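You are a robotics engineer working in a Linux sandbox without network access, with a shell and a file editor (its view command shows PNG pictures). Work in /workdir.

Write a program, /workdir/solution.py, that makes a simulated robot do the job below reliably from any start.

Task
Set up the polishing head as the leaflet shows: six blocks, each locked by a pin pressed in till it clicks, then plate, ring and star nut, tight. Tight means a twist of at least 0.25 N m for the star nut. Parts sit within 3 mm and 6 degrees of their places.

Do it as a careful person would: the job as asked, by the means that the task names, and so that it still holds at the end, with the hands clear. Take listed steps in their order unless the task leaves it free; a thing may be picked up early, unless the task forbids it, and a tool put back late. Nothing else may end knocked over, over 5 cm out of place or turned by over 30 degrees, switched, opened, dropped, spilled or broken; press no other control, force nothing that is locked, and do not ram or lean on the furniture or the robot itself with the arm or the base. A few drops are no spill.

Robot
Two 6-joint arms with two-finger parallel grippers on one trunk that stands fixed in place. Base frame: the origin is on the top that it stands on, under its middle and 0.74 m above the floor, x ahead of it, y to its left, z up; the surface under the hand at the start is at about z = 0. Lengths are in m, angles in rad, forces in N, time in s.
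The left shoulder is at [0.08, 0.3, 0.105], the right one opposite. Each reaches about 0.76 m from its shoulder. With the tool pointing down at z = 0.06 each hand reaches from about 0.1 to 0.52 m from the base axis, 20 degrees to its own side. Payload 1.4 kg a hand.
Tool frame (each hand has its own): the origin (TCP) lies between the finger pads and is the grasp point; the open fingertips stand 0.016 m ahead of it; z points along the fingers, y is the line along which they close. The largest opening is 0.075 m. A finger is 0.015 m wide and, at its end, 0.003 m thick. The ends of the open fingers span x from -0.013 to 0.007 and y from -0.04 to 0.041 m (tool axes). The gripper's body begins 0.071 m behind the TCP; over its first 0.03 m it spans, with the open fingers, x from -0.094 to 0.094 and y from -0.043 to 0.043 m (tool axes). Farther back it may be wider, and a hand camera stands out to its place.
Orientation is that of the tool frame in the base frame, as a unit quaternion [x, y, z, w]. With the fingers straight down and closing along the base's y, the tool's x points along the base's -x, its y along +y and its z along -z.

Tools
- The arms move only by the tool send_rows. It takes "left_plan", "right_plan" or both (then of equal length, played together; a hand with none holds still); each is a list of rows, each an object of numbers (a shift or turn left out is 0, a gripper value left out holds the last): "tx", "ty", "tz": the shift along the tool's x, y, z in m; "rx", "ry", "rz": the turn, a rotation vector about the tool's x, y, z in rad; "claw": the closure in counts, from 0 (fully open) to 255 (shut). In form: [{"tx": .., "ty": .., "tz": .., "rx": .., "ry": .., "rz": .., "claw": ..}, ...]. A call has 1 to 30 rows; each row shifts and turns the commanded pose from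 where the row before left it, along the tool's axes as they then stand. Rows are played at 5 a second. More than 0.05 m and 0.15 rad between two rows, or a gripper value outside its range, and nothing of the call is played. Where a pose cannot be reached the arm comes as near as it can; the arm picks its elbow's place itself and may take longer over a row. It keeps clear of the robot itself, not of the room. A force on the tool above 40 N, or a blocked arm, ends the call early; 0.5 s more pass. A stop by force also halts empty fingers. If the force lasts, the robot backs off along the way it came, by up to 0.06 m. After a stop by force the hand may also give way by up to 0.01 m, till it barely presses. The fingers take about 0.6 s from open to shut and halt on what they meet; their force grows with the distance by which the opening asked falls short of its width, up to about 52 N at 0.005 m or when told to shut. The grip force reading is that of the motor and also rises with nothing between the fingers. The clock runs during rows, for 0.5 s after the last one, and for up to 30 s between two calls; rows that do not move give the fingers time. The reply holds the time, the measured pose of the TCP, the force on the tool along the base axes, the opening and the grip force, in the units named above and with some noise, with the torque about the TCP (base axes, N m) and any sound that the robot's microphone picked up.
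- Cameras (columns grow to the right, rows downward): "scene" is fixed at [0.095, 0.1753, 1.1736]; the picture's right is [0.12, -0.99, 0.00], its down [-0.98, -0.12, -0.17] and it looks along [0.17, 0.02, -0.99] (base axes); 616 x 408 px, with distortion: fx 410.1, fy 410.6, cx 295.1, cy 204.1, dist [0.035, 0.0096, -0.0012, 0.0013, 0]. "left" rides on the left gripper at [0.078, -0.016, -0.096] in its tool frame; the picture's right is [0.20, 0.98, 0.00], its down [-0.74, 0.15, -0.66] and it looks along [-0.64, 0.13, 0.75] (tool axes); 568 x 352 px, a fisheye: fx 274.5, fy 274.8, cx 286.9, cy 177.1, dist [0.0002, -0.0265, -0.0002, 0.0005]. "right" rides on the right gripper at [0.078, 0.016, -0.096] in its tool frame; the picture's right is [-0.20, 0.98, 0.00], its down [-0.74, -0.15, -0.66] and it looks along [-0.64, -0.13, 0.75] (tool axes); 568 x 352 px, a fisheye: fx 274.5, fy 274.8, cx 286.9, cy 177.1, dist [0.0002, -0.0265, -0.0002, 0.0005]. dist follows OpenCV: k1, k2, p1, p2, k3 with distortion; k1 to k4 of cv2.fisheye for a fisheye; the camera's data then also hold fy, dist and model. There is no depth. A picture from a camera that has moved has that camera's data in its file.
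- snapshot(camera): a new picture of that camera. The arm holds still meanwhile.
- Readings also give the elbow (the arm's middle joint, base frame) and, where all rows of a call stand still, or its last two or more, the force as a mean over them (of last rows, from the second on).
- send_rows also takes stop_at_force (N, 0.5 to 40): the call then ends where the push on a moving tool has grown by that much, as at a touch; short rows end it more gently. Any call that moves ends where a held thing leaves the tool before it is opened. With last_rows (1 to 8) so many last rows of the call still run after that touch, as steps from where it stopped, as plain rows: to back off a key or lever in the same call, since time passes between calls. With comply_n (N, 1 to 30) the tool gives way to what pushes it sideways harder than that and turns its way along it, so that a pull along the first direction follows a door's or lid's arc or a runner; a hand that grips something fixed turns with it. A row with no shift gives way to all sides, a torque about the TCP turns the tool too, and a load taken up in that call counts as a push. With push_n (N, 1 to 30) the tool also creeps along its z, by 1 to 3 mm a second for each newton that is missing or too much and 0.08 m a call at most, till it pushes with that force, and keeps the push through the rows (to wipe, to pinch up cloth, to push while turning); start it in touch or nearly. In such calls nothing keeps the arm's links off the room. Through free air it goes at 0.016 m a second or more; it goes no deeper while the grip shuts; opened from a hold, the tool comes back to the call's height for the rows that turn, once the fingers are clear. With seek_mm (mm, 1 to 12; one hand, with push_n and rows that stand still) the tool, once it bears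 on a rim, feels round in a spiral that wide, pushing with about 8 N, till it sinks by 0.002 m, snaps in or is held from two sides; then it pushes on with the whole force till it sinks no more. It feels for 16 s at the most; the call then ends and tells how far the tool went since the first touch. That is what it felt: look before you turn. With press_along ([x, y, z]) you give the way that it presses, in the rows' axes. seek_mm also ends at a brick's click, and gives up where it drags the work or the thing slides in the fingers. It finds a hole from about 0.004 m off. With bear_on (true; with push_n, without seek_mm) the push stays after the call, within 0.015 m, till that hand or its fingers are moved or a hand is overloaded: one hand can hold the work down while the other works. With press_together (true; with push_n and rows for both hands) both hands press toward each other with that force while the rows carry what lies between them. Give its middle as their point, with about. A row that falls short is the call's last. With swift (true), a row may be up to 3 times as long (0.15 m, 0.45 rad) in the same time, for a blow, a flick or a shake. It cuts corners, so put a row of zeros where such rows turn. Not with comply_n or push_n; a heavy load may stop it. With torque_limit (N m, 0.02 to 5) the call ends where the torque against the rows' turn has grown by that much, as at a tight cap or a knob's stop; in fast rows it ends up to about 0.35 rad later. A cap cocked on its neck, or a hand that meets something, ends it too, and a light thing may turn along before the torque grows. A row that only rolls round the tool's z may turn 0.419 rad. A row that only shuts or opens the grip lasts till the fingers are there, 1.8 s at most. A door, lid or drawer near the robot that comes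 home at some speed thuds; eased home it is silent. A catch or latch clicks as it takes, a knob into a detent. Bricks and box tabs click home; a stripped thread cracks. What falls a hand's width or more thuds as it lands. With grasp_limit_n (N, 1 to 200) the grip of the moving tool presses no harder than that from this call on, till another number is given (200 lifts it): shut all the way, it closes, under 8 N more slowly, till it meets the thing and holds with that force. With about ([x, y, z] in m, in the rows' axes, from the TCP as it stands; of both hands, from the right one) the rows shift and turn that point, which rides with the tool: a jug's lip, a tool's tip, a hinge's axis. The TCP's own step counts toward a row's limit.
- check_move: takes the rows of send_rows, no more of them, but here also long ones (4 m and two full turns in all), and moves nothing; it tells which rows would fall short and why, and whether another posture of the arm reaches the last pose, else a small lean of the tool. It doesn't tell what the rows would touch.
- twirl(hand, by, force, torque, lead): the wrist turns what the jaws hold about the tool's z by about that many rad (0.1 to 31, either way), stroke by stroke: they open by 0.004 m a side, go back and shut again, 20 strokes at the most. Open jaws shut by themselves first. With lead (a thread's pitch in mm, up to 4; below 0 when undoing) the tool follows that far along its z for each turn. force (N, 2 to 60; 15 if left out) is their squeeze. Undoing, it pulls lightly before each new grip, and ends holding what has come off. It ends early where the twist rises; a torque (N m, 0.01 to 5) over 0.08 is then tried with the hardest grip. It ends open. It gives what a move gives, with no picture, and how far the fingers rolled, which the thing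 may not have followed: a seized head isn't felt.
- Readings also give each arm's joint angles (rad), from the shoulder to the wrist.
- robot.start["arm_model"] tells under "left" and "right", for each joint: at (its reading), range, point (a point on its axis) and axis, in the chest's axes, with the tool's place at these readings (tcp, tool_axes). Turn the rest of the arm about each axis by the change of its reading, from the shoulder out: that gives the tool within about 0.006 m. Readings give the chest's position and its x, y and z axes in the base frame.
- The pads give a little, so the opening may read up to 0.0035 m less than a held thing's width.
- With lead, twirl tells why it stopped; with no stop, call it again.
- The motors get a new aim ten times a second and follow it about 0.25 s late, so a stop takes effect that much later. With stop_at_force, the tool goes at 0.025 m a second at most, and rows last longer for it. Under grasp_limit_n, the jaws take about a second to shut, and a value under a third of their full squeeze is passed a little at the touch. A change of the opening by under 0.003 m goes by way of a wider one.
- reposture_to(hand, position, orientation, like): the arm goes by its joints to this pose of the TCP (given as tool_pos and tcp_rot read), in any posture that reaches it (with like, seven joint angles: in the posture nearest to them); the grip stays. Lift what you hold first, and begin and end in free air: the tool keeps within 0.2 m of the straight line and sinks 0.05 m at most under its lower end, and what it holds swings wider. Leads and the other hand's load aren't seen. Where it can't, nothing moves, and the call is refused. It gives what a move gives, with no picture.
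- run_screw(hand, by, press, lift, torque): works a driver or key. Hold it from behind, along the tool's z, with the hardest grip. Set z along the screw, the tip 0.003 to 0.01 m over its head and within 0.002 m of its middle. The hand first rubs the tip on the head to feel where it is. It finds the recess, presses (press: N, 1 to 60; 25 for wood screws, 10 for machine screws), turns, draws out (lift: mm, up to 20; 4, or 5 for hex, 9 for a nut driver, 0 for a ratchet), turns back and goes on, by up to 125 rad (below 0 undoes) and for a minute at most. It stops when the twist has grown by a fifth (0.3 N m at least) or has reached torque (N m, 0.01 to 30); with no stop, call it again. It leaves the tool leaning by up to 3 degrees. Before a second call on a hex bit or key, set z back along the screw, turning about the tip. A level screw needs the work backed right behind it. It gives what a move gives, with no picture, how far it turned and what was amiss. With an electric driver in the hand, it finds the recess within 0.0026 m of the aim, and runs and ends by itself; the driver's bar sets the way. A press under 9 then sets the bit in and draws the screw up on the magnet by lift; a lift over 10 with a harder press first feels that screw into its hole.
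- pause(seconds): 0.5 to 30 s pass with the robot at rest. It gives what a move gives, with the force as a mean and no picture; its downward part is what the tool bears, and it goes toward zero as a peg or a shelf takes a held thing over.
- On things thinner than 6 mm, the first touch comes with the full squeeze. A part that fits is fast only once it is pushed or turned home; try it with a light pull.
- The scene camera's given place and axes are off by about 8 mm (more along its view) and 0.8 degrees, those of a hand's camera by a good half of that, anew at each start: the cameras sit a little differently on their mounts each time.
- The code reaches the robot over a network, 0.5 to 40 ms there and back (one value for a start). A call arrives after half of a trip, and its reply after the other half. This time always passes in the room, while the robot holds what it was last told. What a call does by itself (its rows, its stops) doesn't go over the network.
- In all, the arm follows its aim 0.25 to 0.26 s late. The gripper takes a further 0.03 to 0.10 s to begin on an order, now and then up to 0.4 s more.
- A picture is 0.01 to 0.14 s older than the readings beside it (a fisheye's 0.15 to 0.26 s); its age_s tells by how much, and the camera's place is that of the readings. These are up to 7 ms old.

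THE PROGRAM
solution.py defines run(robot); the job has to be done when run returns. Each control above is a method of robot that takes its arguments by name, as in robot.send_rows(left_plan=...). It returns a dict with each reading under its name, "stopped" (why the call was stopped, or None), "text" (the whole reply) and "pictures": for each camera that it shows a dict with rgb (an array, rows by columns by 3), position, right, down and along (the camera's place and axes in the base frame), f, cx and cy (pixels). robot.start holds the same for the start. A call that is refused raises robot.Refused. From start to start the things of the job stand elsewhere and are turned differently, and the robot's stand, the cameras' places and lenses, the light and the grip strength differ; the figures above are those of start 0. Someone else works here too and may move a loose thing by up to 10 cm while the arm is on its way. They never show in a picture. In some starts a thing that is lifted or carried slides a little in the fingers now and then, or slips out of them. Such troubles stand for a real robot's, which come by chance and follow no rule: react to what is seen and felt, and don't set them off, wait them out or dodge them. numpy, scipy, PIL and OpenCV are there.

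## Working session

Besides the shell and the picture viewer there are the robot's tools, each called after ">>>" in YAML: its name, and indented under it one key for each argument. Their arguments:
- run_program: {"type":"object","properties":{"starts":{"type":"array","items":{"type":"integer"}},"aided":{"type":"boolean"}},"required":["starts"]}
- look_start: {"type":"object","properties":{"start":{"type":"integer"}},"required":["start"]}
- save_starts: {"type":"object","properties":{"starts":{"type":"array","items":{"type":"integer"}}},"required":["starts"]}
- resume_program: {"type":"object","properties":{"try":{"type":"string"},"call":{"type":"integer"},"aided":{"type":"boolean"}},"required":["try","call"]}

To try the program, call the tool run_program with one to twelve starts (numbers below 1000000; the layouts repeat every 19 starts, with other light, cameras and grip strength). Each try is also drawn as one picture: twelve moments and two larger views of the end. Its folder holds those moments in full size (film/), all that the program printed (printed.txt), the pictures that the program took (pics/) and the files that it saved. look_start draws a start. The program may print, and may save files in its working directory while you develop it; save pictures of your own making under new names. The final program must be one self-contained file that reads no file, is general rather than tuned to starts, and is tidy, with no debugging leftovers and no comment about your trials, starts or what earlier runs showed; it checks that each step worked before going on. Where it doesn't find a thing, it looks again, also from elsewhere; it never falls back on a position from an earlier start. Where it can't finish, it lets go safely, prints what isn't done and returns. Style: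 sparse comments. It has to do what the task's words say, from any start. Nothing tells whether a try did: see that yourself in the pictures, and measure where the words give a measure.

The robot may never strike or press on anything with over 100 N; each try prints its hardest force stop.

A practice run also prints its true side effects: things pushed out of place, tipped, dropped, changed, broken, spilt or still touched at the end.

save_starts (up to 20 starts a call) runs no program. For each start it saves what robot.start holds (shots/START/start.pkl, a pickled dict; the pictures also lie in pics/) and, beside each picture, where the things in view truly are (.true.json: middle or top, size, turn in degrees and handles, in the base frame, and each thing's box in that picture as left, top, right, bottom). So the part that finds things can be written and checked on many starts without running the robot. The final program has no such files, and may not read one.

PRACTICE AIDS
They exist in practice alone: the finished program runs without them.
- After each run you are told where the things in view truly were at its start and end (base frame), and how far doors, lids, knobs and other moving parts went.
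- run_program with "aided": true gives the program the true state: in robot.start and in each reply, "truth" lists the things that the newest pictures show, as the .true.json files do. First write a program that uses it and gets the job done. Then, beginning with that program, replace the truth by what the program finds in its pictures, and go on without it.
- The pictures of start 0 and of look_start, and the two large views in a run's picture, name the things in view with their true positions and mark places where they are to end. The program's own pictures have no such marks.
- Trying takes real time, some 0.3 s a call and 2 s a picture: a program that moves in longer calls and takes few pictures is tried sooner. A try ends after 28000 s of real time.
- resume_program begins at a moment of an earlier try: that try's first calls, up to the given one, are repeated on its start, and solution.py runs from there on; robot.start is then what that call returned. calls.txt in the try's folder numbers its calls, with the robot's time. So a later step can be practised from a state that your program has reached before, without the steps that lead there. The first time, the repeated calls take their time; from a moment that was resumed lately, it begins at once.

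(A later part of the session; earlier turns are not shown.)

```bash
cd /workdir; cat src/f_scene.py src/g_plan.py
```

```text
# ---------------------------------------------------------------- keeping track of the things

ON_TABLE = {'head': spread(10, 1, 0.15, 6), 'block': spread(10, 0.3, 0.2, 12), 'pin': spread(10, 0.3, 0.5, 0),
            'plate': spread(10, 0.3, 0.2, 0), 'ring': spread(10, 0.3, 0.2, 0), 'nut': spread(10, 0.3, 0.2, 15),
            'holder': spread(12, 0.3, 0.2, 10)}
EDGE_BIAS = 0.15


@functools.cache
def box_of(kind):
    return np.min([piece.low for piece in SHAPES[kind]], 0), np.max([piece.high for piece in SHAPES[kind]], 0)


@functools.cache
def bounds(kind):
    centre = np.mean(box_of(kind), 0)[:, 0]
    return centre, max(np.linalg.norm(piece.points - centre, axis=1).max() for piece in SHAPES[kind])


class Scene:
    def __init__(self, robot):
        self.robot, self.estimate = robot, Estimate()
        self.arms = {hand: Arm(robot, self.estimate, hand) for hand in SIDE}
        self.things, self.head = [], None
        self.probe = Body(self.estimate, np.eye(4), np.zeros(6))

    def add(self, kind, T):
        thing = Body(self.estimate, T, ON_TABLE[kind], kind=kind)
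        thing.place, thing.done = None, False
        self.things.append(thing)
        if kind == 'head':
            self.head = thing
        for pin in self.loose('pin'):
            foot = self.footing('pin', pin.T[:3, 3])
            if abs(pin.T[2, 3] - foot) > 2 * MM:
                pin.put(upright([*pin.T[:2, 3], foot]), ON_TABLE['pin'])
        return thing

    def loose(self, kind=None):
        return [thing for thing in self.things if thing.parent is None and thing is not self.head and kind in (None, thing.kind)]

    def lacks(self, kind):
        return sum(thing.kind == kind for thing in self.things) < WANTED[kind]

    def footing(self, kind, place):
        """How high over the table a thing stands there: a pin may be in its holder."""
        held = any((abs(apply(inv(holder.T), place)[:2]) < HOLDER_HALF).all() for holder in self.loose('holder'))
        return PIN_IN_HOLDER if kind == 'pin' and held else 0.0

    def in_front(self, camera, thing, Z):
        """Pieces of other things that may hide this one or lie right behind it."""
        back, pieces = inv(camera.pose), []
        centre, radius = bounds(thing.kind) if thing.kind in SHAPES else (np.zeros(3), 0.0)
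        centre = apply(Z, centre)
        for other in self.things if radius else []:
            P = back @ other.pose
            middle, size = bounds(other.kind)
            middle = apply(P, middle)
            angle = np.arccos(np.clip(unit(middle) @ unit(centre), -1, 1))
            if other is not thing and angle < 1.3 * (size / np.linalg.norm(middle) + radius / np.linalg.norm(centre)):
                pieces += placed(other.pieces, P)
        if camera.parent and radius:
            pieces += placed(camera.parent.fingers.pieces, inv(camera.T))
        return pieces

    def fit(self, view, camera, thing, start=None):
        """Fits a thing's outline near where it is expected, or near a start pose in the camera's frame."""
        Z = inv(camera.pose) @ thing.pose
        H = thing.jacobian() - adjoint(inv(Z)) @ camera.jacobian()
        S = H @ self.estimate.P @ H.T + np.diag(spread(0.1, 0.1, 0.05, 0.05) ** 2)
        radius = bounds(thing.kind)[1] if thing.kind in SHAPES else 0.04
        scale = view.f[0] / np.linalg.norm(Z[:3, 3])
        blur = scale * np.sqrt(np.trace(S[:3, :3]) + radius ** 2 * np.trace(S[3:, 3:]) / 2)
        reach = np.clip(1.5 * blur, 3.5, max(3.5, min(0.55 * radius * scale, 36))) if start is None else 5
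        reaches = [int(r + 0.5) for r in np.geomspace(reach, 2, int(np.log(reach / 2) / 0.45) + 2)]
        pieces, others = thing.pieces, self.in_front(camera, thing, Z if start is None else start)
        if thing.kind == 'head' and reach > 13:
            start = fit_pose(view, pieces[:2], Z, S, others, [r for r in reaches if r > 9], start).T
            reaches = [12, 8, 5, 3, 2]
        fit = fit_pose(view, pieces, Z, S, others, reaches, start)
        ray = unit(inv(Z)[:3, 3])
        noise = np.diag(spread(0.1, 0.1, 0.1, 0.1) ** 2 * (25 if thing.kind == 'fingers' else 1))
        noise[:3, :3] += (EDGE_BIAS / scale) ** 2 * (np.eye(3) + np.outer(ray, ray) * (view.f[0] / scale / radius) ** 2)
        soften = np.linalg.inv(np.eye(6) + fit.info @ noise)
        fit.update = H, soften @ fit.info, soften @ (fit.info + np.linalg.inv(S)) @ untwist(inv(Z) @ fit.T)
        fit.moved = np.linalg.norm(rotvec(Z[:3, :3].T @ fit.T[:3, :3])) > 2 * DEG and thing.kind == 'head'
        fit.good = fit.count >= 14 and fit.share > (0.45 if thing.kind == 'head' else 0.6) and fit.strain < 6
        return fit

    def measure(self, view, camera, thing, start=None):
        fit = self.fit(view, camera, thing, start)
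        if fit.good and fit.moved:
            self.estimate.update(*fit.update, certain=False)
            fit = self.fit(view, camera, thing)
        if fit.good:
            self.estimate.update(*fit.update)
        return fit

    def picture(self, name):
        return View(self.robot.snapshot(camera=name)['pictures'][name])

    def look(self, arm, view=None):
        """Takes a picture with the hand's camera and refits all that it shows; returns each thing's fit."""
        view = view or self.picture(arm.hand)
        if arm.width > 0.05 and not arm.held and np.trace(self.estimate.P[arm.camera.span, arm.camera.span][:3, :3]) > MM ** 2:
            self.measure(view, arm.camera, arm.fingers)
        self.head.loosen(spread(0.1, 0, 0, 0.05))
        if arm.held:
            arm.held.loosen(spread(0.3, 0.3, 0.5, 0.5))
        back, fits = inv(arm.camera.pose), {}
        for thing in sorted(self.things, key=lambda t: (t is not self.head, np.linalg.norm(apply(back, t.pose[:3, 3])))):
            centre, radius = bounds(thing.kind)
            centre = apply(back @ thing.pose, centre)
            if np.linalg.norm(centre) < min(0.6, 22 * radius) and unit(centre)[2] > 0.55 - radius / np.linalg.norm(centre):
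                fits[thing] = self.measure(view, arm.camera, thing)
        if arm.held and fits[arm.held].seen >= 20 and not fits[arm.held].good:
            fits[arm.held] = self.refit_held(view, arm)
        return fits

    def refit_held(self, view, arm):
        """Looks for a thing that has slid or swung in the fingers."""
        thing, starts = arm.held, []
        thing.loosen(spread(3, 3, 6, 6))
        for swing, slide in itertools.product((0, -10, 10, -22, 22), (0, 5, 11)):
            starts.append(inv(arm.camera.T) @ frame(ry(swing * DEG), PAD + slide * MM * UP) @ shift(*-PAD) @ thing.T)
        fit = max((self.fit(view, arm.camera, thing, start) for start in starts), key=lambda fit: fit.good * fit.count)
        if fit.good:
            self.estimate.update(*fit.update, certain=False)
        return self.measure(view, arm.camera, thing)

    def clearance(self, points, skip=(), far=0.03):
        """Least distance from these points to the things, up to `far`."""
        least, points = far, np.ascontiguousarray(points.T)
        low, high = points.min(1), points.max(1)
        for thing in self.things:
            T, (centre, radius) = thing.pose, bounds(thing.kind)
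            centre = apply(T, centre)
            if thing in skip or np.maximum(low - centre, centre - high).max() > radius + least:
                continue
            X = T[:3, :3].T @ (points - T[:3, 3:])
            corners = box_of(thing.kind)
            X = X[:, ((X > corners[0] - least) & (X < corners[1] + least)).all(0)]
            for piece in thing.pieces if X.size else []:
                near = X[:, ((X > piece.low - least) & (X < piece.high + least)).all(0)]
                if near.size and not piece.hole:
                    least = min(least, piece.gap(near.T).min())
        return least
# ---------------------------------------------------------------- grips and ways

PAD = np.array([1.0, 0.0, 9.0]) * MM
TOE = np.array([-38.0, 0.0, 0.0]) * MM
TRAVEL_HEIGHT = 0.112
ANY_TURN = np.array([upright([0, 0, 0], k * 12 * DEG) for k in range(30)])
TURNS = {'block': ANY_TURN[:1], 'nut': ANY_TURN[::5]}
RELAY_COST = 8.0
STROKE, PITCH = 120 * DEG, 1.75 * MM
LEAN = {'pin': 13, 'plate': -9, 'ring': -12, 'nut': 0}


def places(kind):
    """Where the things of a kind belong, in the head's frame."""
    if kind in ('block', 'pin'):
        seat = shift(SLOT_RADIUS) if kind == 'block' else shift(SOCKET_RADIUS, 0, SOCKET_TOP - PEG_LENGTH)
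        return [upright([0, 0, 0], k * 60 * DEG) @ seat for k in range(6)]
    return [shift(0, 0, {'plate': 10.2, 'ring': 26.4, 'nut': 37.5}[kind] * MM)]


def toe_down(out, height, angle):
    """A block's pose in its slot, drawn outward and standing on the edge of its narrow end (mm, mm, degrees)."""
    return shift(out * MM, 0, height * MM) @ frame(ry(-angle * DEG), TOE) @ shift(*-TOE)


def mouth(kind):
    """How far above its place a round part first meets the socket or the stud."""
    return PEG_LENGTH if kind == 'pin' else STUD_TOP - places(kind)[0][2, 3]


def at_mouth(kind, heading, ahead, aside, height, lean=1.0):
    """A round part's pose at the mouth of its place (mm), leaning so that an edge dips in as it slides along the heading."""
    turn = upright([0, 0, 0], heading)
    return shift(0, 0, mouth(kind)) @ turn @ frame(ry(lean * LEAN[kind] * DEG), np.array([ahead, aside, height]) * MM) @ inv(turn)


def screwed(angle):
    """How the nut moves when it is turned clockwise."""
    return upright([0, 0, -PITCH * angle / (2 * np.pi)], -angle)


def approach(kind, at, pose, heading):
    """Two poses through which a thing comes to the place `at`, where it ends turned as `pose`."""
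    if kind == 'block':
        return pose @ toe_down(22, 17, 14), pose @ toe_down(0, 2, 12)
    hover = shift(8 * MM * (kind == 'pin'), 0, mouth(kind) + (30 if kind == 'plate' else 14) * MM)
    return at @ hover @ inv(at) @ pose, pose @ at_mouth(kind, heading, -2, 0, -1)


@functools.cache
def grips(kind):
    """Tool poses in a thing's frame, each with the width that it grips."""
    heights, holds, tilts = {
        'block': ([38], [(0, 40), (90, 55.4), (180, 40), (270, 55.4)], (-25, -12, 0, 10, 20, 30)),
        'pin': ([24, 29], [(0, 17.8)], (-12, 0, 8, 15, 22, 30)),
        'plate': ([12.5], [(0, 36)], (0, 8, 15, 22, 30)),
        'ring': ([10], [(0, 40)], (-12, 0, 8, 15, 22, 30)),
        'nut': ([10.5], [(0, 37.8)], (0, 8, 15, 22, 30)),
    }[kind]
    return [SimpleNamespace(T=tool([0, 0, height * MM], yaw * DEG, tilt * DEG) @ shift(*-PAD), width=width * MM,
                            cost=((tilt - 8) / 25) ** 2 + 0.3 * heights.index(height))
            for height in heights for yaw, width in holds for tilt in tilts]


def body_gap(arm, q):
    """Room between the hand and the robot's own base and pole, both as read and as it truly stands."""
    T, base = fk(q, arm.hand), arm_base(arm.hand)[:2]
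    if min(np.linalg.norm(T[:2, 3] - base), np.linalg.norm(T[:2, 3])) > 0.27:
        return 0.1
    gaps = []
    for pose, slack in ((T, 0.0), (fk(arm.true_joints(q), arm.hand), 0.012)):
        X = apply(pose, hand_points(arm.hand, OPEN)[::2])
        gaps += [slack + (np.linalg.norm(X[:, :2] - base, axis=1) - 0.078 + np.maximum(X[:, 2] - 0.15, 0)).min(),
                 slack + (np.linalg.norm(X[:, :2], axis=1) - np.where(X[:, 2] < 0.07, 0.08, 0.055)).min()]
    return min(gaps)


def strain(arm, T):
    """How awkward the arm's posture is for tool poses; infinite where it cannot take them."""
    q = arm.joints_for(T)
    room = np.minimum(q - LOW, HIGH - q)
    room[..., 2] = np.minimum(room[..., 2], (q[..., 2] - ELBOW_BEND - 12 * DEG) / 2)
    cost = 3 * np.exp(-room / (6 * DEG)).sum(-1) + 0.15 * q[..., 5] ** 2 + q[..., 4] ** 2
    return np.where(room.min(-1) > 2.5 * DEG, cost, np.inf)


def reachable(arm, T):
    return strain(arm, T) < np.inf and body_gap(arm, arm.joints_for(T)) > 0


def ladder(arm, T, height, upright_for=0.02):
    """Poses rising from T. Higher up the tool leans as far as it must to stay in reach."""
    poses, lean = [T], 0.0
    outward = T[:3, 3] - arm_base(arm.hand)
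    axis = unit(np.cross(outward, UP))
    for rise in np.linspace(0, height, int(height / 0.012) + 2)[1:]:
        for change in sorted(np.arange(-9, 9.1, 1.5) * DEG, key=abs) if rise > upright_for else [0.0]:
            pose = frame(rot((lean + change) * axis) @ T[:3, :3], T[:3, 3] + rise * UP)
            if reachable(arm, pose):
                poses.append(pose)
                lean += change
                break
        else:
            return None
    return poses


class Planner:
    def __init__(self, scene):
        self.scene, self.barred = scene, []

    def way_up(self, arm, thing, T, hold, width, loaded):
        way = ladder(arm, T, max(0.03, TRAVEL_HEIGHT - (T @ inv(hold))[2, 3]))
        moving = hand_points(arm.hand, width)
        if loaded:
            moving = np.vstack([moving, apply(inv(hold), load_points(thing.kind))])
        if way and self.scene.clearance(np.vstack([apply(P, moving) for P in way[1:]]), [thing, self.scene.head], MM) > 0.5 * MM:
            return way

    def stance(self, arm, thing, at, hold, width, entering=False, near=None, rough=False):
        """The best tool pose for a thing at a pose, held as `hold` says. Unless rough, with a clear way in and out."""
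        if np.linalg.norm(at[:2, 3] - arm_base(arm.hand)[:2]) > 0.66:
            return None
        kind, width, options, best = thing.kind, round(min(width, OPEN), 3), [], None
        poses = at @ (ANY_TURN if entering and kind == 'nut' else TURNS.get(kind, ANY_TURN))
        for quarter in range(4 if entering and LEAN.get(kind) else 1):
            heading = np.arctan2(-hold[1, 0], -hold[0, 0]) + quarter * np.pi / 2
            tools = np.stack([poses, *(approach(kind, at, poses, heading) if entering else ())], 1) @ hold
            costs = strain(arm, tools).max(1) + 0.8 * (quarter % 2)
            if kind == 'nut' and (entering or thing.place is not None):
                costs = np.max([costs] + [strain(arm, poses @ screwed(share * STROKE) @ hold) for share in (0.25, 0.5, 0.75, 1)], 0)
            if near is not None:
                costs += 3 * np.arccos(np.clip(((tools[:, 0, :3, :3] * near[:3, :3]).sum((1, 2)) - 1) / 2, -1, 1))
            options += zip(costs, poses, tools, itertools.repeat(heading))
        for cost, pose, tools, heading in sorted(options, key=lambda option: option[0]):
            limit, T = best.cost - (0.6 if rough else 0.1) if best else np.inf, tools[0]
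            if cost >= limit:
                break
            if any(arm is other and np.linalg.norm(untwist(inv(T) @ P) / spread(15, 15, 6, 12)) < 1 for other, P in self.barred):
                continue
            X = np.vstack([apply(P, hand_points(arm.hand, width)) for P in tools[::2]])
            gap = self.scene.clearance(X, [thing], 0.012)
            cost += 6 * np.exp(-gap / (2.5 * MM))
            if gap < 0.5 * MM or X[:, 2].min() < MM or cost >= limit or not all(reachable(arm, P) for P in tools):
                continue
            if entering:
                sight = np.linspace((tools[-1] @ inv(hold))[:3, 3] + 0.01 * UP, (tools[-1] @ arm.camera.T)[:3, 3], 14)
                cost += 1.0 * (self.scene.clearance(sight, [thing, self.scene.head], MM) < 0)
            way = cost < limit and (rough or self.way_up(arm, thing, T, hold, width, not entering))
            if way and entering and not rough:
                way = self.way_up(arm, thing, tools[1], hold, width, True)
            if way:
                best = SimpleNamespace(cost=cost, T=T, pose=pose, heading=heading, way=way, gap=gap, width=width)
        return best

    def taking(self, arm, thing, grip, at=None, near=None, rough=False):
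        options = []
        for play, extra in ((0.026, 0.0), (0.012, 1.0)):
            found = self.stance(arm, thing, thing.pose if at is None else at, grip.T, grip.width + play, False, near, rough)
            if found:
                found.cost += extra
                options.append(found)
                if found.gap > 5 * MM:
                    break
        return min(options, key=lambda found: found.cost, default=None)

    def fitting(self, arm, thing, place, hold, width, near=None, rough=False):
        return self.stance(arm, thing, self.scene.head.pose @ places(thing.kind)[place], hold, width + 0.007, True, near, rough)

    def next_move(self, kind):
        """The thing to move next, its arm and grip, and its goal: a place on the head or a spot on the way there."""
        things = [thing for thing in self.scene.things if thing.kind == kind and thing.place is None]
        taken = [thing.place for thing in self.scene.things if thing.kind == kind]
        free = [k for k in range(len(places(kind))) if k not in taken]
        hands = list(itertools.product(self.scene.arms.values(), grips(kind)))

        @functools.cache
        def cost(taking, index, k, rough):
            arm, grip = hands[k]
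            found = (self.taking(arm, things[index], grip, rough=rough) if taking else
                     self.fitting(arm, things[0], free[index], grip.T, grip.width, rough=rough))
            return found.cost + grip.cost / 2 if found else np.inf

        if not things:
            return None
        take = np.array([[cost(True, i, k, True) for k in range(len(hands))] for i in range(len(things))])
        fit = np.array([[cost(False, j, k, True) for k in range(len(hands))] for j in range(len(free))])
        relay_cost = np.full((len(take), len(fit)), RELAY_COST)
        while True:
            direct = take[:, None] + fit[None]
            relayed = take.min(1)[:, None] + fit.min(1)[None] + relay_cost
            total = np.minimum(direct.min(2), relayed)
            pairs = [pair for pair in zip(*linear_sum_assignment(np.minimum(total, 3 * RELAY_COST + 20))) if total[pair] < np.inf]
            if not pairs:
                return None
            i, j = min(pairs, key=lambda pair: (relayed[pair] < direct[pair].min(), -fit[pair[1]].min()))
            if relayed[i, j] < direct[i, j].min():
                givers, takers = ([hands[k] for k in np.argsort(row)[:5] if row[k] < row.min() + 2] for row in (take[i], fit[j]))
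                move = self.relay(things[i], givers, takers)
                if move:
                    return move
                relay_cost[i, j] = np.inf
            else:
                k = direct[i, j].argmin()
                take[i, k], fit[j, k] = cost(True, i, k, False), cost(False, j, k, False)
                if take[i, k] + fit[j, k] < direct[i, j, k] + 0.3:
                    return SimpleNamespace(thing=things[i], arm=hands[k][0], grip=hands[k][1], place=free[j], spot=None)

    def free_spots(self, thing):
        others = [other for other in self.scene.things if other is not thing]
        radius = np.linalg.norm(load_points(thing.kind)[:, :2], axis=1).max()
        disc = turned([(0, 6), (radius / MM / 2, 6), (radius / MM, 6), (radius / MM, 25)], 12)
        for x, y in itertools.product(np.arange(0.1, 0.5, 0.02), np.arange(-0.5, 0.6, 0.02)):
            room = min(np.hypot(x, y) - 0.09, np.hypot(x - 0.06, abs(y) - 0.3) - 0.13, np.hypot(*self.scene.head.pose[:2, 3] - [x, y]) - DISC_RADIUS) - radius
            if room > 0.012:
                room = min(room, self.scene.clearance(disc + [x, y, 0], [thing], 0.035))
                if room > 0.012 and others:
                    yield np.array([x, y, 0.0]), 3 * np.exp(-(room - 0.012) / 0.008)

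    def relay(self, thing, givers, takers):
        """A spot on the table where one of the first grips can leave the thing for one of the second."""
        def rough(hands, at):
            def turns(arm):
                outward = at[:3, 3] - arm_base(arm.hand)
                return [0.0] if thing.kind == 'block' else np.arctan2(outward[1], outward[0]) + np.array([0, -1.4, 1.4])
            return min(strain(arm, np.array([at @ upright([0, 0, 0], turn) @ grip.T for turn in turns(arm)])).min() for arm, grip in hands)

        spots = []
        for p, cost in self.free_spots(thing):
            reach = [min(np.linalg.norm(p[:2] - arm_base(arm.hand)[:2]) for arm, _ in hands) for hands in (givers, takers)]
            if max(reach) < 0.58:
                spots.append((cost + sum(((r - 0.33) / 0.12) ** 2 for r in reach) + np.linalg.norm(p - thing.pose[:3, 3]), cost, p))
        options = []
        for _, cost, p in sorted(spots, key=lambda spot: spot[0])[:25 if thing.kind == 'block' else 80]:
            for yaw in np.arange(12) * 30 * DEG if thing.kind == 'block' else [0.0]:
                at = upright(p, yaw)
                options.append((cost + rough(givers, at) + rough(takers, at), cost, at))
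        best = None
        for estimate, cost, at in sorted(options, key=lambda option: option[0])[:12]:
            if estimate >= (best.cost if best else np.inf):
                break
            give, take = ([(found.cost, arm, grip) for arm, grip in hands for found in [self.taking(arm, thing, grip, at)] if found]
                          for hands in (givers, takers))
            if give and take:
                first, arm, grip = min(give, key=lambda option: option[0])
                cost += first + min(option[0] for option in take)
                if cost < (best.cost if best else np.inf):
                    best = SimpleNamespace(thing=thing, arm=arm, grip=grip, place=None, spot=at, cost=cost)
        return best

    def route(self, arm, start, goal):
        """A joint path that keeps the hand and its load clear of everything."""
        moving, middle = arm.outline(), (start + goal) / 2
        detours = [[]] + [[np.r_[middle[0], lift, elbow, np.pi - lift - elbow - 0.3, middle[4:]]] for lift, elbow in ((0.15, 1.5), (0.0, 1.35))]
        for detour in detours:
            corners, path = [start] + detour + [goal], []
            for a, b in zip(corners, corners[1:]):
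                n = int(np.max(abs(b - a) / [0.07, 0.07, 0.08, 0.09, 0.09, 0.11])) + 2
                path += [a + (b - a) * (1 - np.cos(angle)) / 2 for angle in np.linspace(0, np.pi, n + 1)[1:]]
            gaps = []
            for q in [start] + path:
                X = apply(fk(arm.true_joints(q), arm.hand), moving)
                gaps.append(min(self.scene.clearance(X, [arm.held], 0.015), X[:, 2].min(), body_gap(arm, q) + 0.012))
            if min(gaps) >= min(0.012, gaps[0], gaps[-1]):
                return path
        raise Trouble(f'no clear way for the {arm.hand} arm')
```

```bash
cd /workdir; cat src/h_find.py src/i_job.py src/j_fit.py
```

```text
# ---------------------------------------------------------------- finding the things

WANTED = {'head': 1, 'holder': 1, 'block': 6, 'pin': 6, 'plate': 1, 'ring': 1, 'nut': 1}
# Height and radius of the patch that each kind shows from above (mm), and the turns to try (degrees).
PATCH = {'head': (31, 143, range(0, 60, 10)), 'holder': (14, 78, range(0, 180, 20)), 'block': (38, 32, range(0, 360, 30)),
         'pin': (18, 15, [0]), 'plate': (3, 51, [0]), 'ring': (8, 21, [0]), 'nut': (11, 21, (0, 20, 40))}
CELL = 2.5 * MM


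def tinted(view, kind):
    """Which pixels have the colour of that kind, judged against the table's."""
    rgb = cv2.GaussianBlur(view.rgb, (0, 0), 0.8)
    plain = rgb[rgb.min(2) > 0.7 * rgb.max(2)]
    level = plain.sum(1)
    r, g, b = np.moveaxis(rgb / np.median(plain[level > 0.6 * np.percentile(level, 85)], 0), 2, 0)
    if kind == 'head':
        return b > 1.45 * r + 0.03
    if kind == 'block':
        return (r > 1.45 * g) & (g < 1.5 * b) & (r > 0.25)
    if kind == 'holder':
        return (r > 1.12 * b) & (g > b) & (g < 1.7 * b) & (r < 1.35 * g) & (g < 0.75)
    if kind == 'nut':
        return (g < 0.55) & (r < 1.25 * b) & (b < 1.6 * r)
    return (g > 1.8 * b) & (r > g) & (r > 0.2)


def unexplained(scene, view, camera):
    """The pixels that show neither the fingers nor a part that is known."""
    mask, back = np.ones((view.h, view.w), np.uint8), inv(camera.pose)
    for thing in [camera.parent.fingers] + [thing for thing in scene.things if thing.kind not in ('head', 'holder')]:
        for piece in thing.pieces:
            X = apply(back @ thing.pose, piece.points)
            if (unit(X)[:, 2] > 0.1).all():
                cv2.fillConvexPoly(mask, cv2.convexHull(view.project(X).round().astype(np.int32)), 0)
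    return cv2.erode(mask, np.ones((3, 3), np.uint8)) > 0


def hints(scene, view, camera, kind):
    """Places on the table at which the picture suggests a thing of that kind, the likeliest first."""
    height, radius = PATCH[kind][0] * MM, PATCH[kind][1] * MM
    eye = camera.pose[:3, 3]
    steps = np.arange(-0.42, 0.42, CELL)
    x, y = np.meshgrid(eye[0] + steps, eye[1] + steps)
    X = apply(inv(camera.pose), np.stack([x, y, np.full_like(x, height)], -1).reshape(-1, 3))
    uv = np.where(view.shows(X, 0)[:, None], view.project(X), -9).reshape(x.shape + (2,)).astype(np.float32)

    def flat(image):
        return cv2.remap(image.astype(np.float32), uv[..., 0], uv[..., 1], cv2.INTER_LINEAR)

    def mean(image, kernel, weights=1.0):
        return cv2.filter2D(image, -1, (weights * kernel / kernel.sum()).astype(np.float32), borderType=cv2.BORDER_CONSTANT)

    free, n = unexplained(scene, view, camera), int(1.7 * radius / CELL)
    offset = (np.arange(-n, n + 1) + 1j * np.arange(-n, n + 1)[:, None]) * CELL / radius
    if kind == 'plate':
        grey = cv2.GaussianBlur(np.log(flat(view.rgb.sum(2)) + 30), (0, 0), 1.0)
        slope = cv2.Sobel(grey, -1, 1, 0) + 1j * cv2.Sobel(grey, -1, 0, 1)
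        slope = slope ** 2 / (abs(slope) ** 2 + 0.1 ** 2) * (cv2.erode(flat(free), np.ones((5, 5))) > 0.9)
        rim, outward = abs(abs(offset) - 1) < 0.05, np.exp(2j * np.angle(offset))
        score = mean(slope.real.copy(), rim, outward.real) + mean(slope.imag.copy(), rim, outward.imag)
    else:
        patch = flat(tinted(view, kind) & free)
        score = mean(patch, abs(offset) < 1) - 0.7 * mean(patch, abs(abs(offset) - 1.5) < 0.2)
    from_arm = np.hypot(x - 0.06, abs(y) - 0.3)
    score[(from_arm < 0.06) | (from_arm > 0.7) | (np.hypot(x, y) < 0.065) | (x < -0.05)] = 0
    if kind != 'head':
        score[np.hypot(x - scene.head.T[0, 3], y - scene.head.T[1, 3]) < DISC_RADIUS] = 0
    for _ in range(WANTED[kind] + 4):
        k = np.unravel_index(score.argmax(), score.shape)
        if score[k] < 0.35:
            return
        yield np.array([x[k], y[k], DISC_TOP * (kind == 'head')])
        score[np.hypot(x - x[k], y - y[k]) < 1.2 * radius] = 0


def recognise(scene, view, camera, kind, place):
    """The pose in the camera's frame of a thing of that kind near a place, if its outline is there."""
    probe, fits = scene.probe, []
    probe.kind = kind
    for turn in PATCH[kind][2]:
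        probe.put(upright(place + scene.footing(kind, place) * UP, turn * DEG), ON_TABLE[kind] + spread(0, 1.5, 0.5, 0))
        fits.append(scene.fit(view, camera, probe))
    fit = max(fits, key=lambda fit: fit.good * fit.count * fit.share)
    fit.rivals = [other for other in fits if abs(yaw_of(inv(fit.T) @ other.T)) > 30 * DEG]  #DEV
    scene.tried = fit  #DEV
    if fit.good and fit.count >= 20 and fit.share > (0.55 if kind == 'head' else 0.72):
        return fit.T


def search(scene, view, camera, kind):
    """Adds to the scene the missing things of that kind that the picture shows."""
    for place in hints(scene, view, camera, kind) if scene.lacks(kind) else []:
        Z = recognise(scene, view, camera, kind, place)
        if Z is not None:
            T = camera.pose @ Z
            if all(apart(T, thing.pose) > 0.02 for thing in scene.things if thing.kind != 'holder' and kind != 'holder'):
                thing = scene.add(kind, upright([T[0, 3], T[1, 3], place[2]], yaw_of(T)))
                thing.loosen(spread(30, 0, 0, 0))
                scene.measure(view, camera, thing, Z)
        if not scene.lacks(kind):
            return
# ---------------------------------------------------------------- the job

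PARK = np.array([0.3, -0.25, 1.95, 1.2, 0.0, 0.0])
GRIP_TOLERANCE = spread(1.2, 1.5, 2, 2)
IN_HAND = spread(1.5, 1, 3, 3)


def mirrored(q, hand):
    return q * [SIDE[hand], 1, 1, 1, SIDE[hand], SIDE[hand]]


class Hands:
    """Carrying, taking and letting go."""

    def __init__(self, scene):
        self.scene, self.planner, self.busy = scene, Planner(scene), set(scene.arms.values())

    def rise(self, arm):
        """Joint path from where the arm is up to the height at which it travels."""
        lowest = apply(arm.pose, arm.outline())[:, 2].min()
        for upright_for in (0.02, 0.008, -1.0):
            way = ladder(arm, arm.pose, TRAVEL_HEIGHT - lowest, upright_for) if lowest < TRAVEL_HEIGHT - 0.01 else [None]
            if way:
                return [arm.joints_for(T) for T in way[1:]]
        return list(np.linspace(arm.q, np.r_[arm.q[0], arm.q[1] - 0.3, arm.q[2:]], 8)[1:])

    def go(self, arm, goal):
        path = self.rise(arm)
        path += path[-1:] + self.planner.route(arm, path[-1] if path else arm.q, goal)
        arm.follow(path, check=True)

    def park(self, arm):
        if arm in self.busy:
            self.go(arm, mirrored(PARK, arm.hand))
            self.busy.discard(arm)

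    def travel(self, arm, T):
        for other in self.scene.arms.values():
            if other is not arm:
                self.park(other)
        self.busy.add(arm)
        self.go(arm, arm.joints_for(T))

    def descend(self, arm, way, height):
        """Follows a way down to that height over its lower end. A halt on the way shows how far the arm sags there."""
        for stop in way[0][2, 3] + height + np.array([0.02, 0.0]):
            k = next((k for k, T in enumerate(way) if T[2, 3] > stop + MM), len(way) - 1)
            goal = between(way[k - 1], way[k], min(1.0, (stop - way[k - 1][2, 3]) / (way[k][2, 3] - way[k - 1][2, 3])))
            poses = [T for T in way[:k - 1:-1] if T[2, 3] < arm.pose[2, 3] + 5 * MM] + [goal]
            arm.follow(arm.line(poses[0], 0.015) + [arm.joints_for(T) for T in poses[1:]], check=True)

    def outlook(self, arm, way, point):
        """A pose at or beside the top of a way from which the camera has a point well in view."""
        def cost(T):
            x, y, z = apply(inv(T @ arm.camera.T), point)
            return max(0.0, abs(np.arctan2(y, z)) - 24 * DEG) * 30 + 20 * apart(T, way[-1]) + (0 if reachable(arm, T) else np.inf)
        back = unit(way[-1][:3, 0] * [1, 1, 0])
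        return min((shift(*distance * back) @ way[-1] for distance in np.arange(6) * 0.02), key=cost)

    def sight(self, arm, thing):
        fit = self.scene.look(arm).get(thing)
        if not (fit and fit.good):
            raise Trouble(f'the {thing.kind} is not where it was')

    def take(self, arm, thing, grip):
        stance = self.planner.taking(arm, thing, grip)
        arm.claw(stance.width)
        self.travel(arm, self.outlook(arm, stance.way, thing.pose[:3, 3]))
        for height in (0.028, 0.0):
            self.sight(arm, thing)
            stance = self.planner.taking(arm, thing, grip, near=stance.T)
            if stance is None:
                raise Trouble(f'no room to grip the {thing.kind}')
            if abs(arm.width - stance.width) > 5 * MM:
                arm.claw(stance.width)
            if height:
                self.descend(arm, stance.way, height)
        arm.settle(shift(0, 0, 0.025) @ stance.T, spread(1.5, 5, 2, 2), PAD)
        arm.glide(stance.T, 0.007)
        arm.settle(stance.T, GRIP_TOLERANCE, PAD)
        print('   grip miss', vec(arm.miss(stance.T, PAD)), 'gap', round(stance.gap / MM, 1))  #DEV
        self.grasp(arm, thing, grip.width)

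    def grasp(self, arm, thing, width):
        opening = arm.width
        arm.claw(0)
        print('   width', arm.width)  #DEV
        if not -4.5 * MM < arm.width - width < 4.5 * MM:
            arm.claw(opening)
            raise Trouble(f'the {thing.kind} was not gripped as planned')
        thing.attach(arm)
        thing.loosen(IN_HAND)
        arm.held = thing

    def bring(self, arm, place):
        """Carries the held thing to the start of its way into a place; returns its end pose on the head and the heading."""
        thing, stance = arm.held, None
        for arrived in (False, True):
            stance = self.planner.fitting(arm, thing, place, inv(thing.T), arm.width, stance and stance.T)
            if stance is None:
                raise Trouble(f'the {thing.kind} cannot be fitted as it is held')
            if not arrived:
                self.travel(arm, stance.way[-1])
                self.sight(arm, thing)
        self.descend(arm, stance.way, 0.0)
        return inv(self.scene.head.pose) @ stance.pose, stance.heading

    def set_down(self, arm, spot):
        thing = arm.held
        stance = self.planner.stance(arm, thing, spot, inv(thing.T), arm.width + 0.012)
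        if stance is None:
            raise Trouble(f'the {thing.kind} cannot be set down as it is held')
        self.travel(arm, stance.way[-1])
        self.sight(arm, thing)
        self.descend(arm, stance.way, 0.008)
        arm.settle(shift(0, 0, 0.006) @ stance.pose @ inv(thing.T), spread(3, 3, 1.5, 6), thing.T[:3, 3])
        arm.glide(shift(0, 0, -MM) @ stance.pose @ inv(thing.T), 0.003, arm.bear(-3 * UP, thing.T[:3, 3]))
        self.let_go(arm)
        thing.put(upright(thing.pose[:3, 3] * [1, 1, 0], yaw_of(thing.pose)), ON_TABLE[thing.kind])

    def let_go(self, arm, parent=None, play=0.009):
        thing, arm.held = arm.held, None
        arm.follow([arm.links], np.zeros(6), 0)
        thing.attach(parent)
        thing.loosen(spread(0.7, 0.7, 1.5, 1))
        arm.claw(arm.width + play)
TIGHT = 0.5
POISE = {'pin': (-3, 4), 'plate': (2, 22), 'ring': (-3, 4)}


class Fitting:
    """One try at getting the held thing into its place."""

    def __init__(self, hands, arm, place):
        self.hands, self.scene, self.arm, self.thing = hands, hands.scene, arm, arm.held
        self.seat, self.heading = hands.bring(arm, place)
        arm.snapped = False

    def aim(self, step):
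        """The tool pose that puts the thing at this step from its seat."""
        return self.scene.head.pose @ self.seat @ step @ inv(self.thing.T)

    def off(self, point=np.zeros(3)):
        """Where a point of the thing is, from where it belongs, in the seat's axes."""
        return apply(inv(self.scene.head.pose @ self.seat) @ self.thing.pose, point) - point

    def push(self, force, point=np.zeros(3)):
        return self.arm.bear((self.scene.head.pose @ self.seat)[:3, :3] @ force, apply(self.thing.T, point))

    def rel(self, tag):  #DEV
        turn = upright([0, 0, 0], self.heading * (self.thing.kind != 'block'))  #DEV
        base = shift(0, 0, mouth(self.thing.kind) * (self.thing.kind != 'block'))  #DEV
        print('    ', tag, self.arm.robot.t, vec(untwist(inv(self.scene.head.pose @ self.seat @ base @ turn) @ self.thing.pose @ turn)))  #DEV

    def seat_block(self):
        """Sets the block's narrow end down between the rails, slides it to the hub and lays it flat."""
        arm, inward = self.arm, np.array([-1.0, 0.0, 0.0])
        self.scene.look(arm)
        self.rel('seen')  #DEV
        arm.settle(self.aim(toe_down(22, 13, 14)), spread(1, 2, 1.15, 1), apply(self.thing.T, TOE))
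        arm.glide(self.aim(toe_down(22, 2.5, 14)), 0.004, np.zeros(6), 1)
        self.rel('down')  #DEV
        if self.off(TOE)[2] > 5.5 * MM:
            return False
        arm.glide(self.aim(toe_down(0, 2.5, 12)), 0.005, self.push(inward, TOE), 0)
        arm.glide(self.aim(toe_down(-0.7, 0.5, 6)), 0.003, self.push(inward, TOE), 0)
        arm.glide(self.aim(toe_down(-0.7, 0, 0)), 0.003, self.push(inward / 2, TOE) + self.push(-4 * UP))
        self.scene.look(arm)
        self.rel('flat')  #DEV
        return abs(self.off(TOE)[2]) < 3.5 * MM

    def enter(self, aside):
        """Slides a leaning round part over the mouth of its place till it catches, then sets it upright."""
        arm, kind, foot = self.arm, self.thing.kind, self.thing.T[:3, 3]
        step, along = functools.partial(at_mouth, kind, self.heading), rz(self.heading)[:, 0]
        (ahead, height), behind = POISE[kind], -2 if kind == 'plate' else -3
        self.scene.look(arm)
        self.rel('hover')  #DEV
        arm.glide(self.aim(step(ahead, aside, height + 2)), 0.007)
        self.scene.look(arm)
        self.rel('seen')  #DEV
        arm.settle(self.aim(step(ahead, aside, height)), spread(0.8, 2, 2, 6), foot, 3)
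        self.rel('settled')  #DEV
        if kind == 'plate':
            arm.glide(self.aim(step(ahead, aside, 15)), 0.004, np.zeros(6), 0)
            arm.glide(self.aim(step(behind, aside, 6)), 0.004, np.zeros(6), 0)
            self.rel('between')  #DEV
        arm.glide(self.aim(step(behind, aside, 0)), 0.002, self.push(-3 * UP), 1)
        self.rel('down')  #DEV
        arm.glide(self.aim(step(2, aside, -0.5)), 0.002, self.push(1.5 * along - 3 * UP), 1)
        self.rel('slid')  #DEV
        arm.glide(self.aim(step(0, 0, -3, 0)), 0.006, self.push(0.5 * along - 3 * UP))
        self.rel('upright')  #DEV
        self.scene.look(arm)
        self.rel('seen')  #DEV
        off = self.off()
        return np.hypot(*off[:2]) < 3.5 * MM and off[2] < mouth(kind) - 1.5 * MM

    def lower(self):
        self.arm.glide(self.aim(np.eye(4)), 0.005, self.push(-3 * UP))
        self.scene.look(self.arm)
        self.rel('lowered')  #DEV
        return self.off()[2] < 5 * MM

    def lock(self):
        """Presses the pin in till it clicks."""
        for force in (10, 18, 28):
            if not self.arm.snapped:
                self.arm.press(force)
                self.rel(f'pressed {force}')  #DEV
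        return self.arm.snapped

    def start_nut(self, aside):
        """Centres the nut on the stud, turns it by one stroke and tries with a light pull whether the thread has taken."""
        arm, top = self.arm, shift(aside * MM / 2, 0, mouth('nut'))
        self.scene.look(arm)
        arm.glide(self.aim(shift(0, 0, 6 * MM) @ top), 0.005)
        self.scene.look(arm)
        arm.settle(self.aim(shift(0, 0, 4 * MM) @ top), spread(0.5, 2, 1, 6), self.thing.T[:3, 3])
        self.rel('settled')  #DEV
        arm.glide(self.aim(shift(0, 0, -MM) @ top), 0.002, self.push(-4 * UP))
        self.rel('down')  #DEV
        arm.glide(self.aim(shift(0, 0, -MM) @ top @ screwed(STROKE)), 0.018, self.push(-4 * UP))
        self.rel('turned')  #DEV
        low = self.off()[2]
        arm.glide(shift(0, 0, 3 * MM) @ arm.pose, 0.002, self.push(2 * UP))
        self.rel('pulled')  #DEV
        return self.off()[2] < low + 2 * MM and np.hypot(*self.off()[:2]) < 3.5 * MM


class Tightening:
    """Runs the nut down stroke by stroke and pulls it tight."""

    def __init__(self, hands, arm, nut, grip):
        self.hands, self.scene, self.arm, self.nut, self.grip = hands, hands.scene, arm, nut, grip

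    def turn(self, angle, step, **stops):
        """Turns the held nut; returns the angle that it went."""
        arm, before = self.arm, self.nut.pose
        axis = self.scene.head.pose @ shift(0, 0, (inv(self.scene.head.pose) @ before)[2, 3])
        arm.glide(axis @ screwed(angle) @ inv(axis) @ arm.pose, step, arm.bear(-1.5 * UP, PAD), **stops)
        print('    turn', arm.robot.t, round(angle / DEG), round(-yaw_of(inv(before) @ self.nut.pose) / DEG, 1), 'lag', (arm.command - arm.q) / DEG, arm.force, arm.reply[arm.hand + '_torque'])  #DEV
        return -yaw_of(inv(before) @ self.nut.pose)

    def regrip(self):
        arm, nut = self.arm, self.nut
        self.hands.let_go(arm, self.scene.head, 0.02)
        nut.put(upright([0, 0, nut.T[2, 3]], yaw_of(nut.T)), spread(0.2, 0.7, 0.3, 6), self.scene.head)
        stance = self.hands.planner.stance(arm, nut, nut.pose, self.grip.T, arm.width)
        if stance is None:
            raise Trouble('no room to turn the nut')
        arm.glide(stance.T, 0.026)
        self.scene.look(arm)
        print('    nut at', vec(untwist(nut.T)), [(t['centre'], t['yaw']) for t in arm.robot.truth or [] if 'nut' in t['name']])  #DEV
        stance = self.hands.planner.stance(arm, nut, nut.pose, self.grip.T, arm.width, near=stance.T) or stance
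        arm.settle(stance.T, spread(1.2, 1.5, 2, 5), PAD, 2)
        self.hands.grasp(arm, nut, self.grip.width)

    def tight(self):
        """Leans on the nut with the wrist. It is tight if it holds that twist without turning."""
        for _ in range(3):
            gone = self.turn(5 * DEG, 0.004)
            twist_read = self.arm.reply[self.arm.hand + '_torque'][2]
            if gone < 1.2 * DEG and twist_read > TIGHT:
                print(f'The star nut holds a twist of {twist_read:.2f} N m as read.')
                return True
        return False

    def run(self):
        for _ in range(30):
            left = (inv(self.scene.head.pose @ places('nut')[0]) @ self.nut.pose)[2, 3]
            gone = self.turn(STROKE, 0.026 if left > 2.8 * MM else 0.007, torque_limit=0.25)
            if gone < STROKE - 15 * DEG and self.tight():
                return True
            self.regrip()
        return False
```

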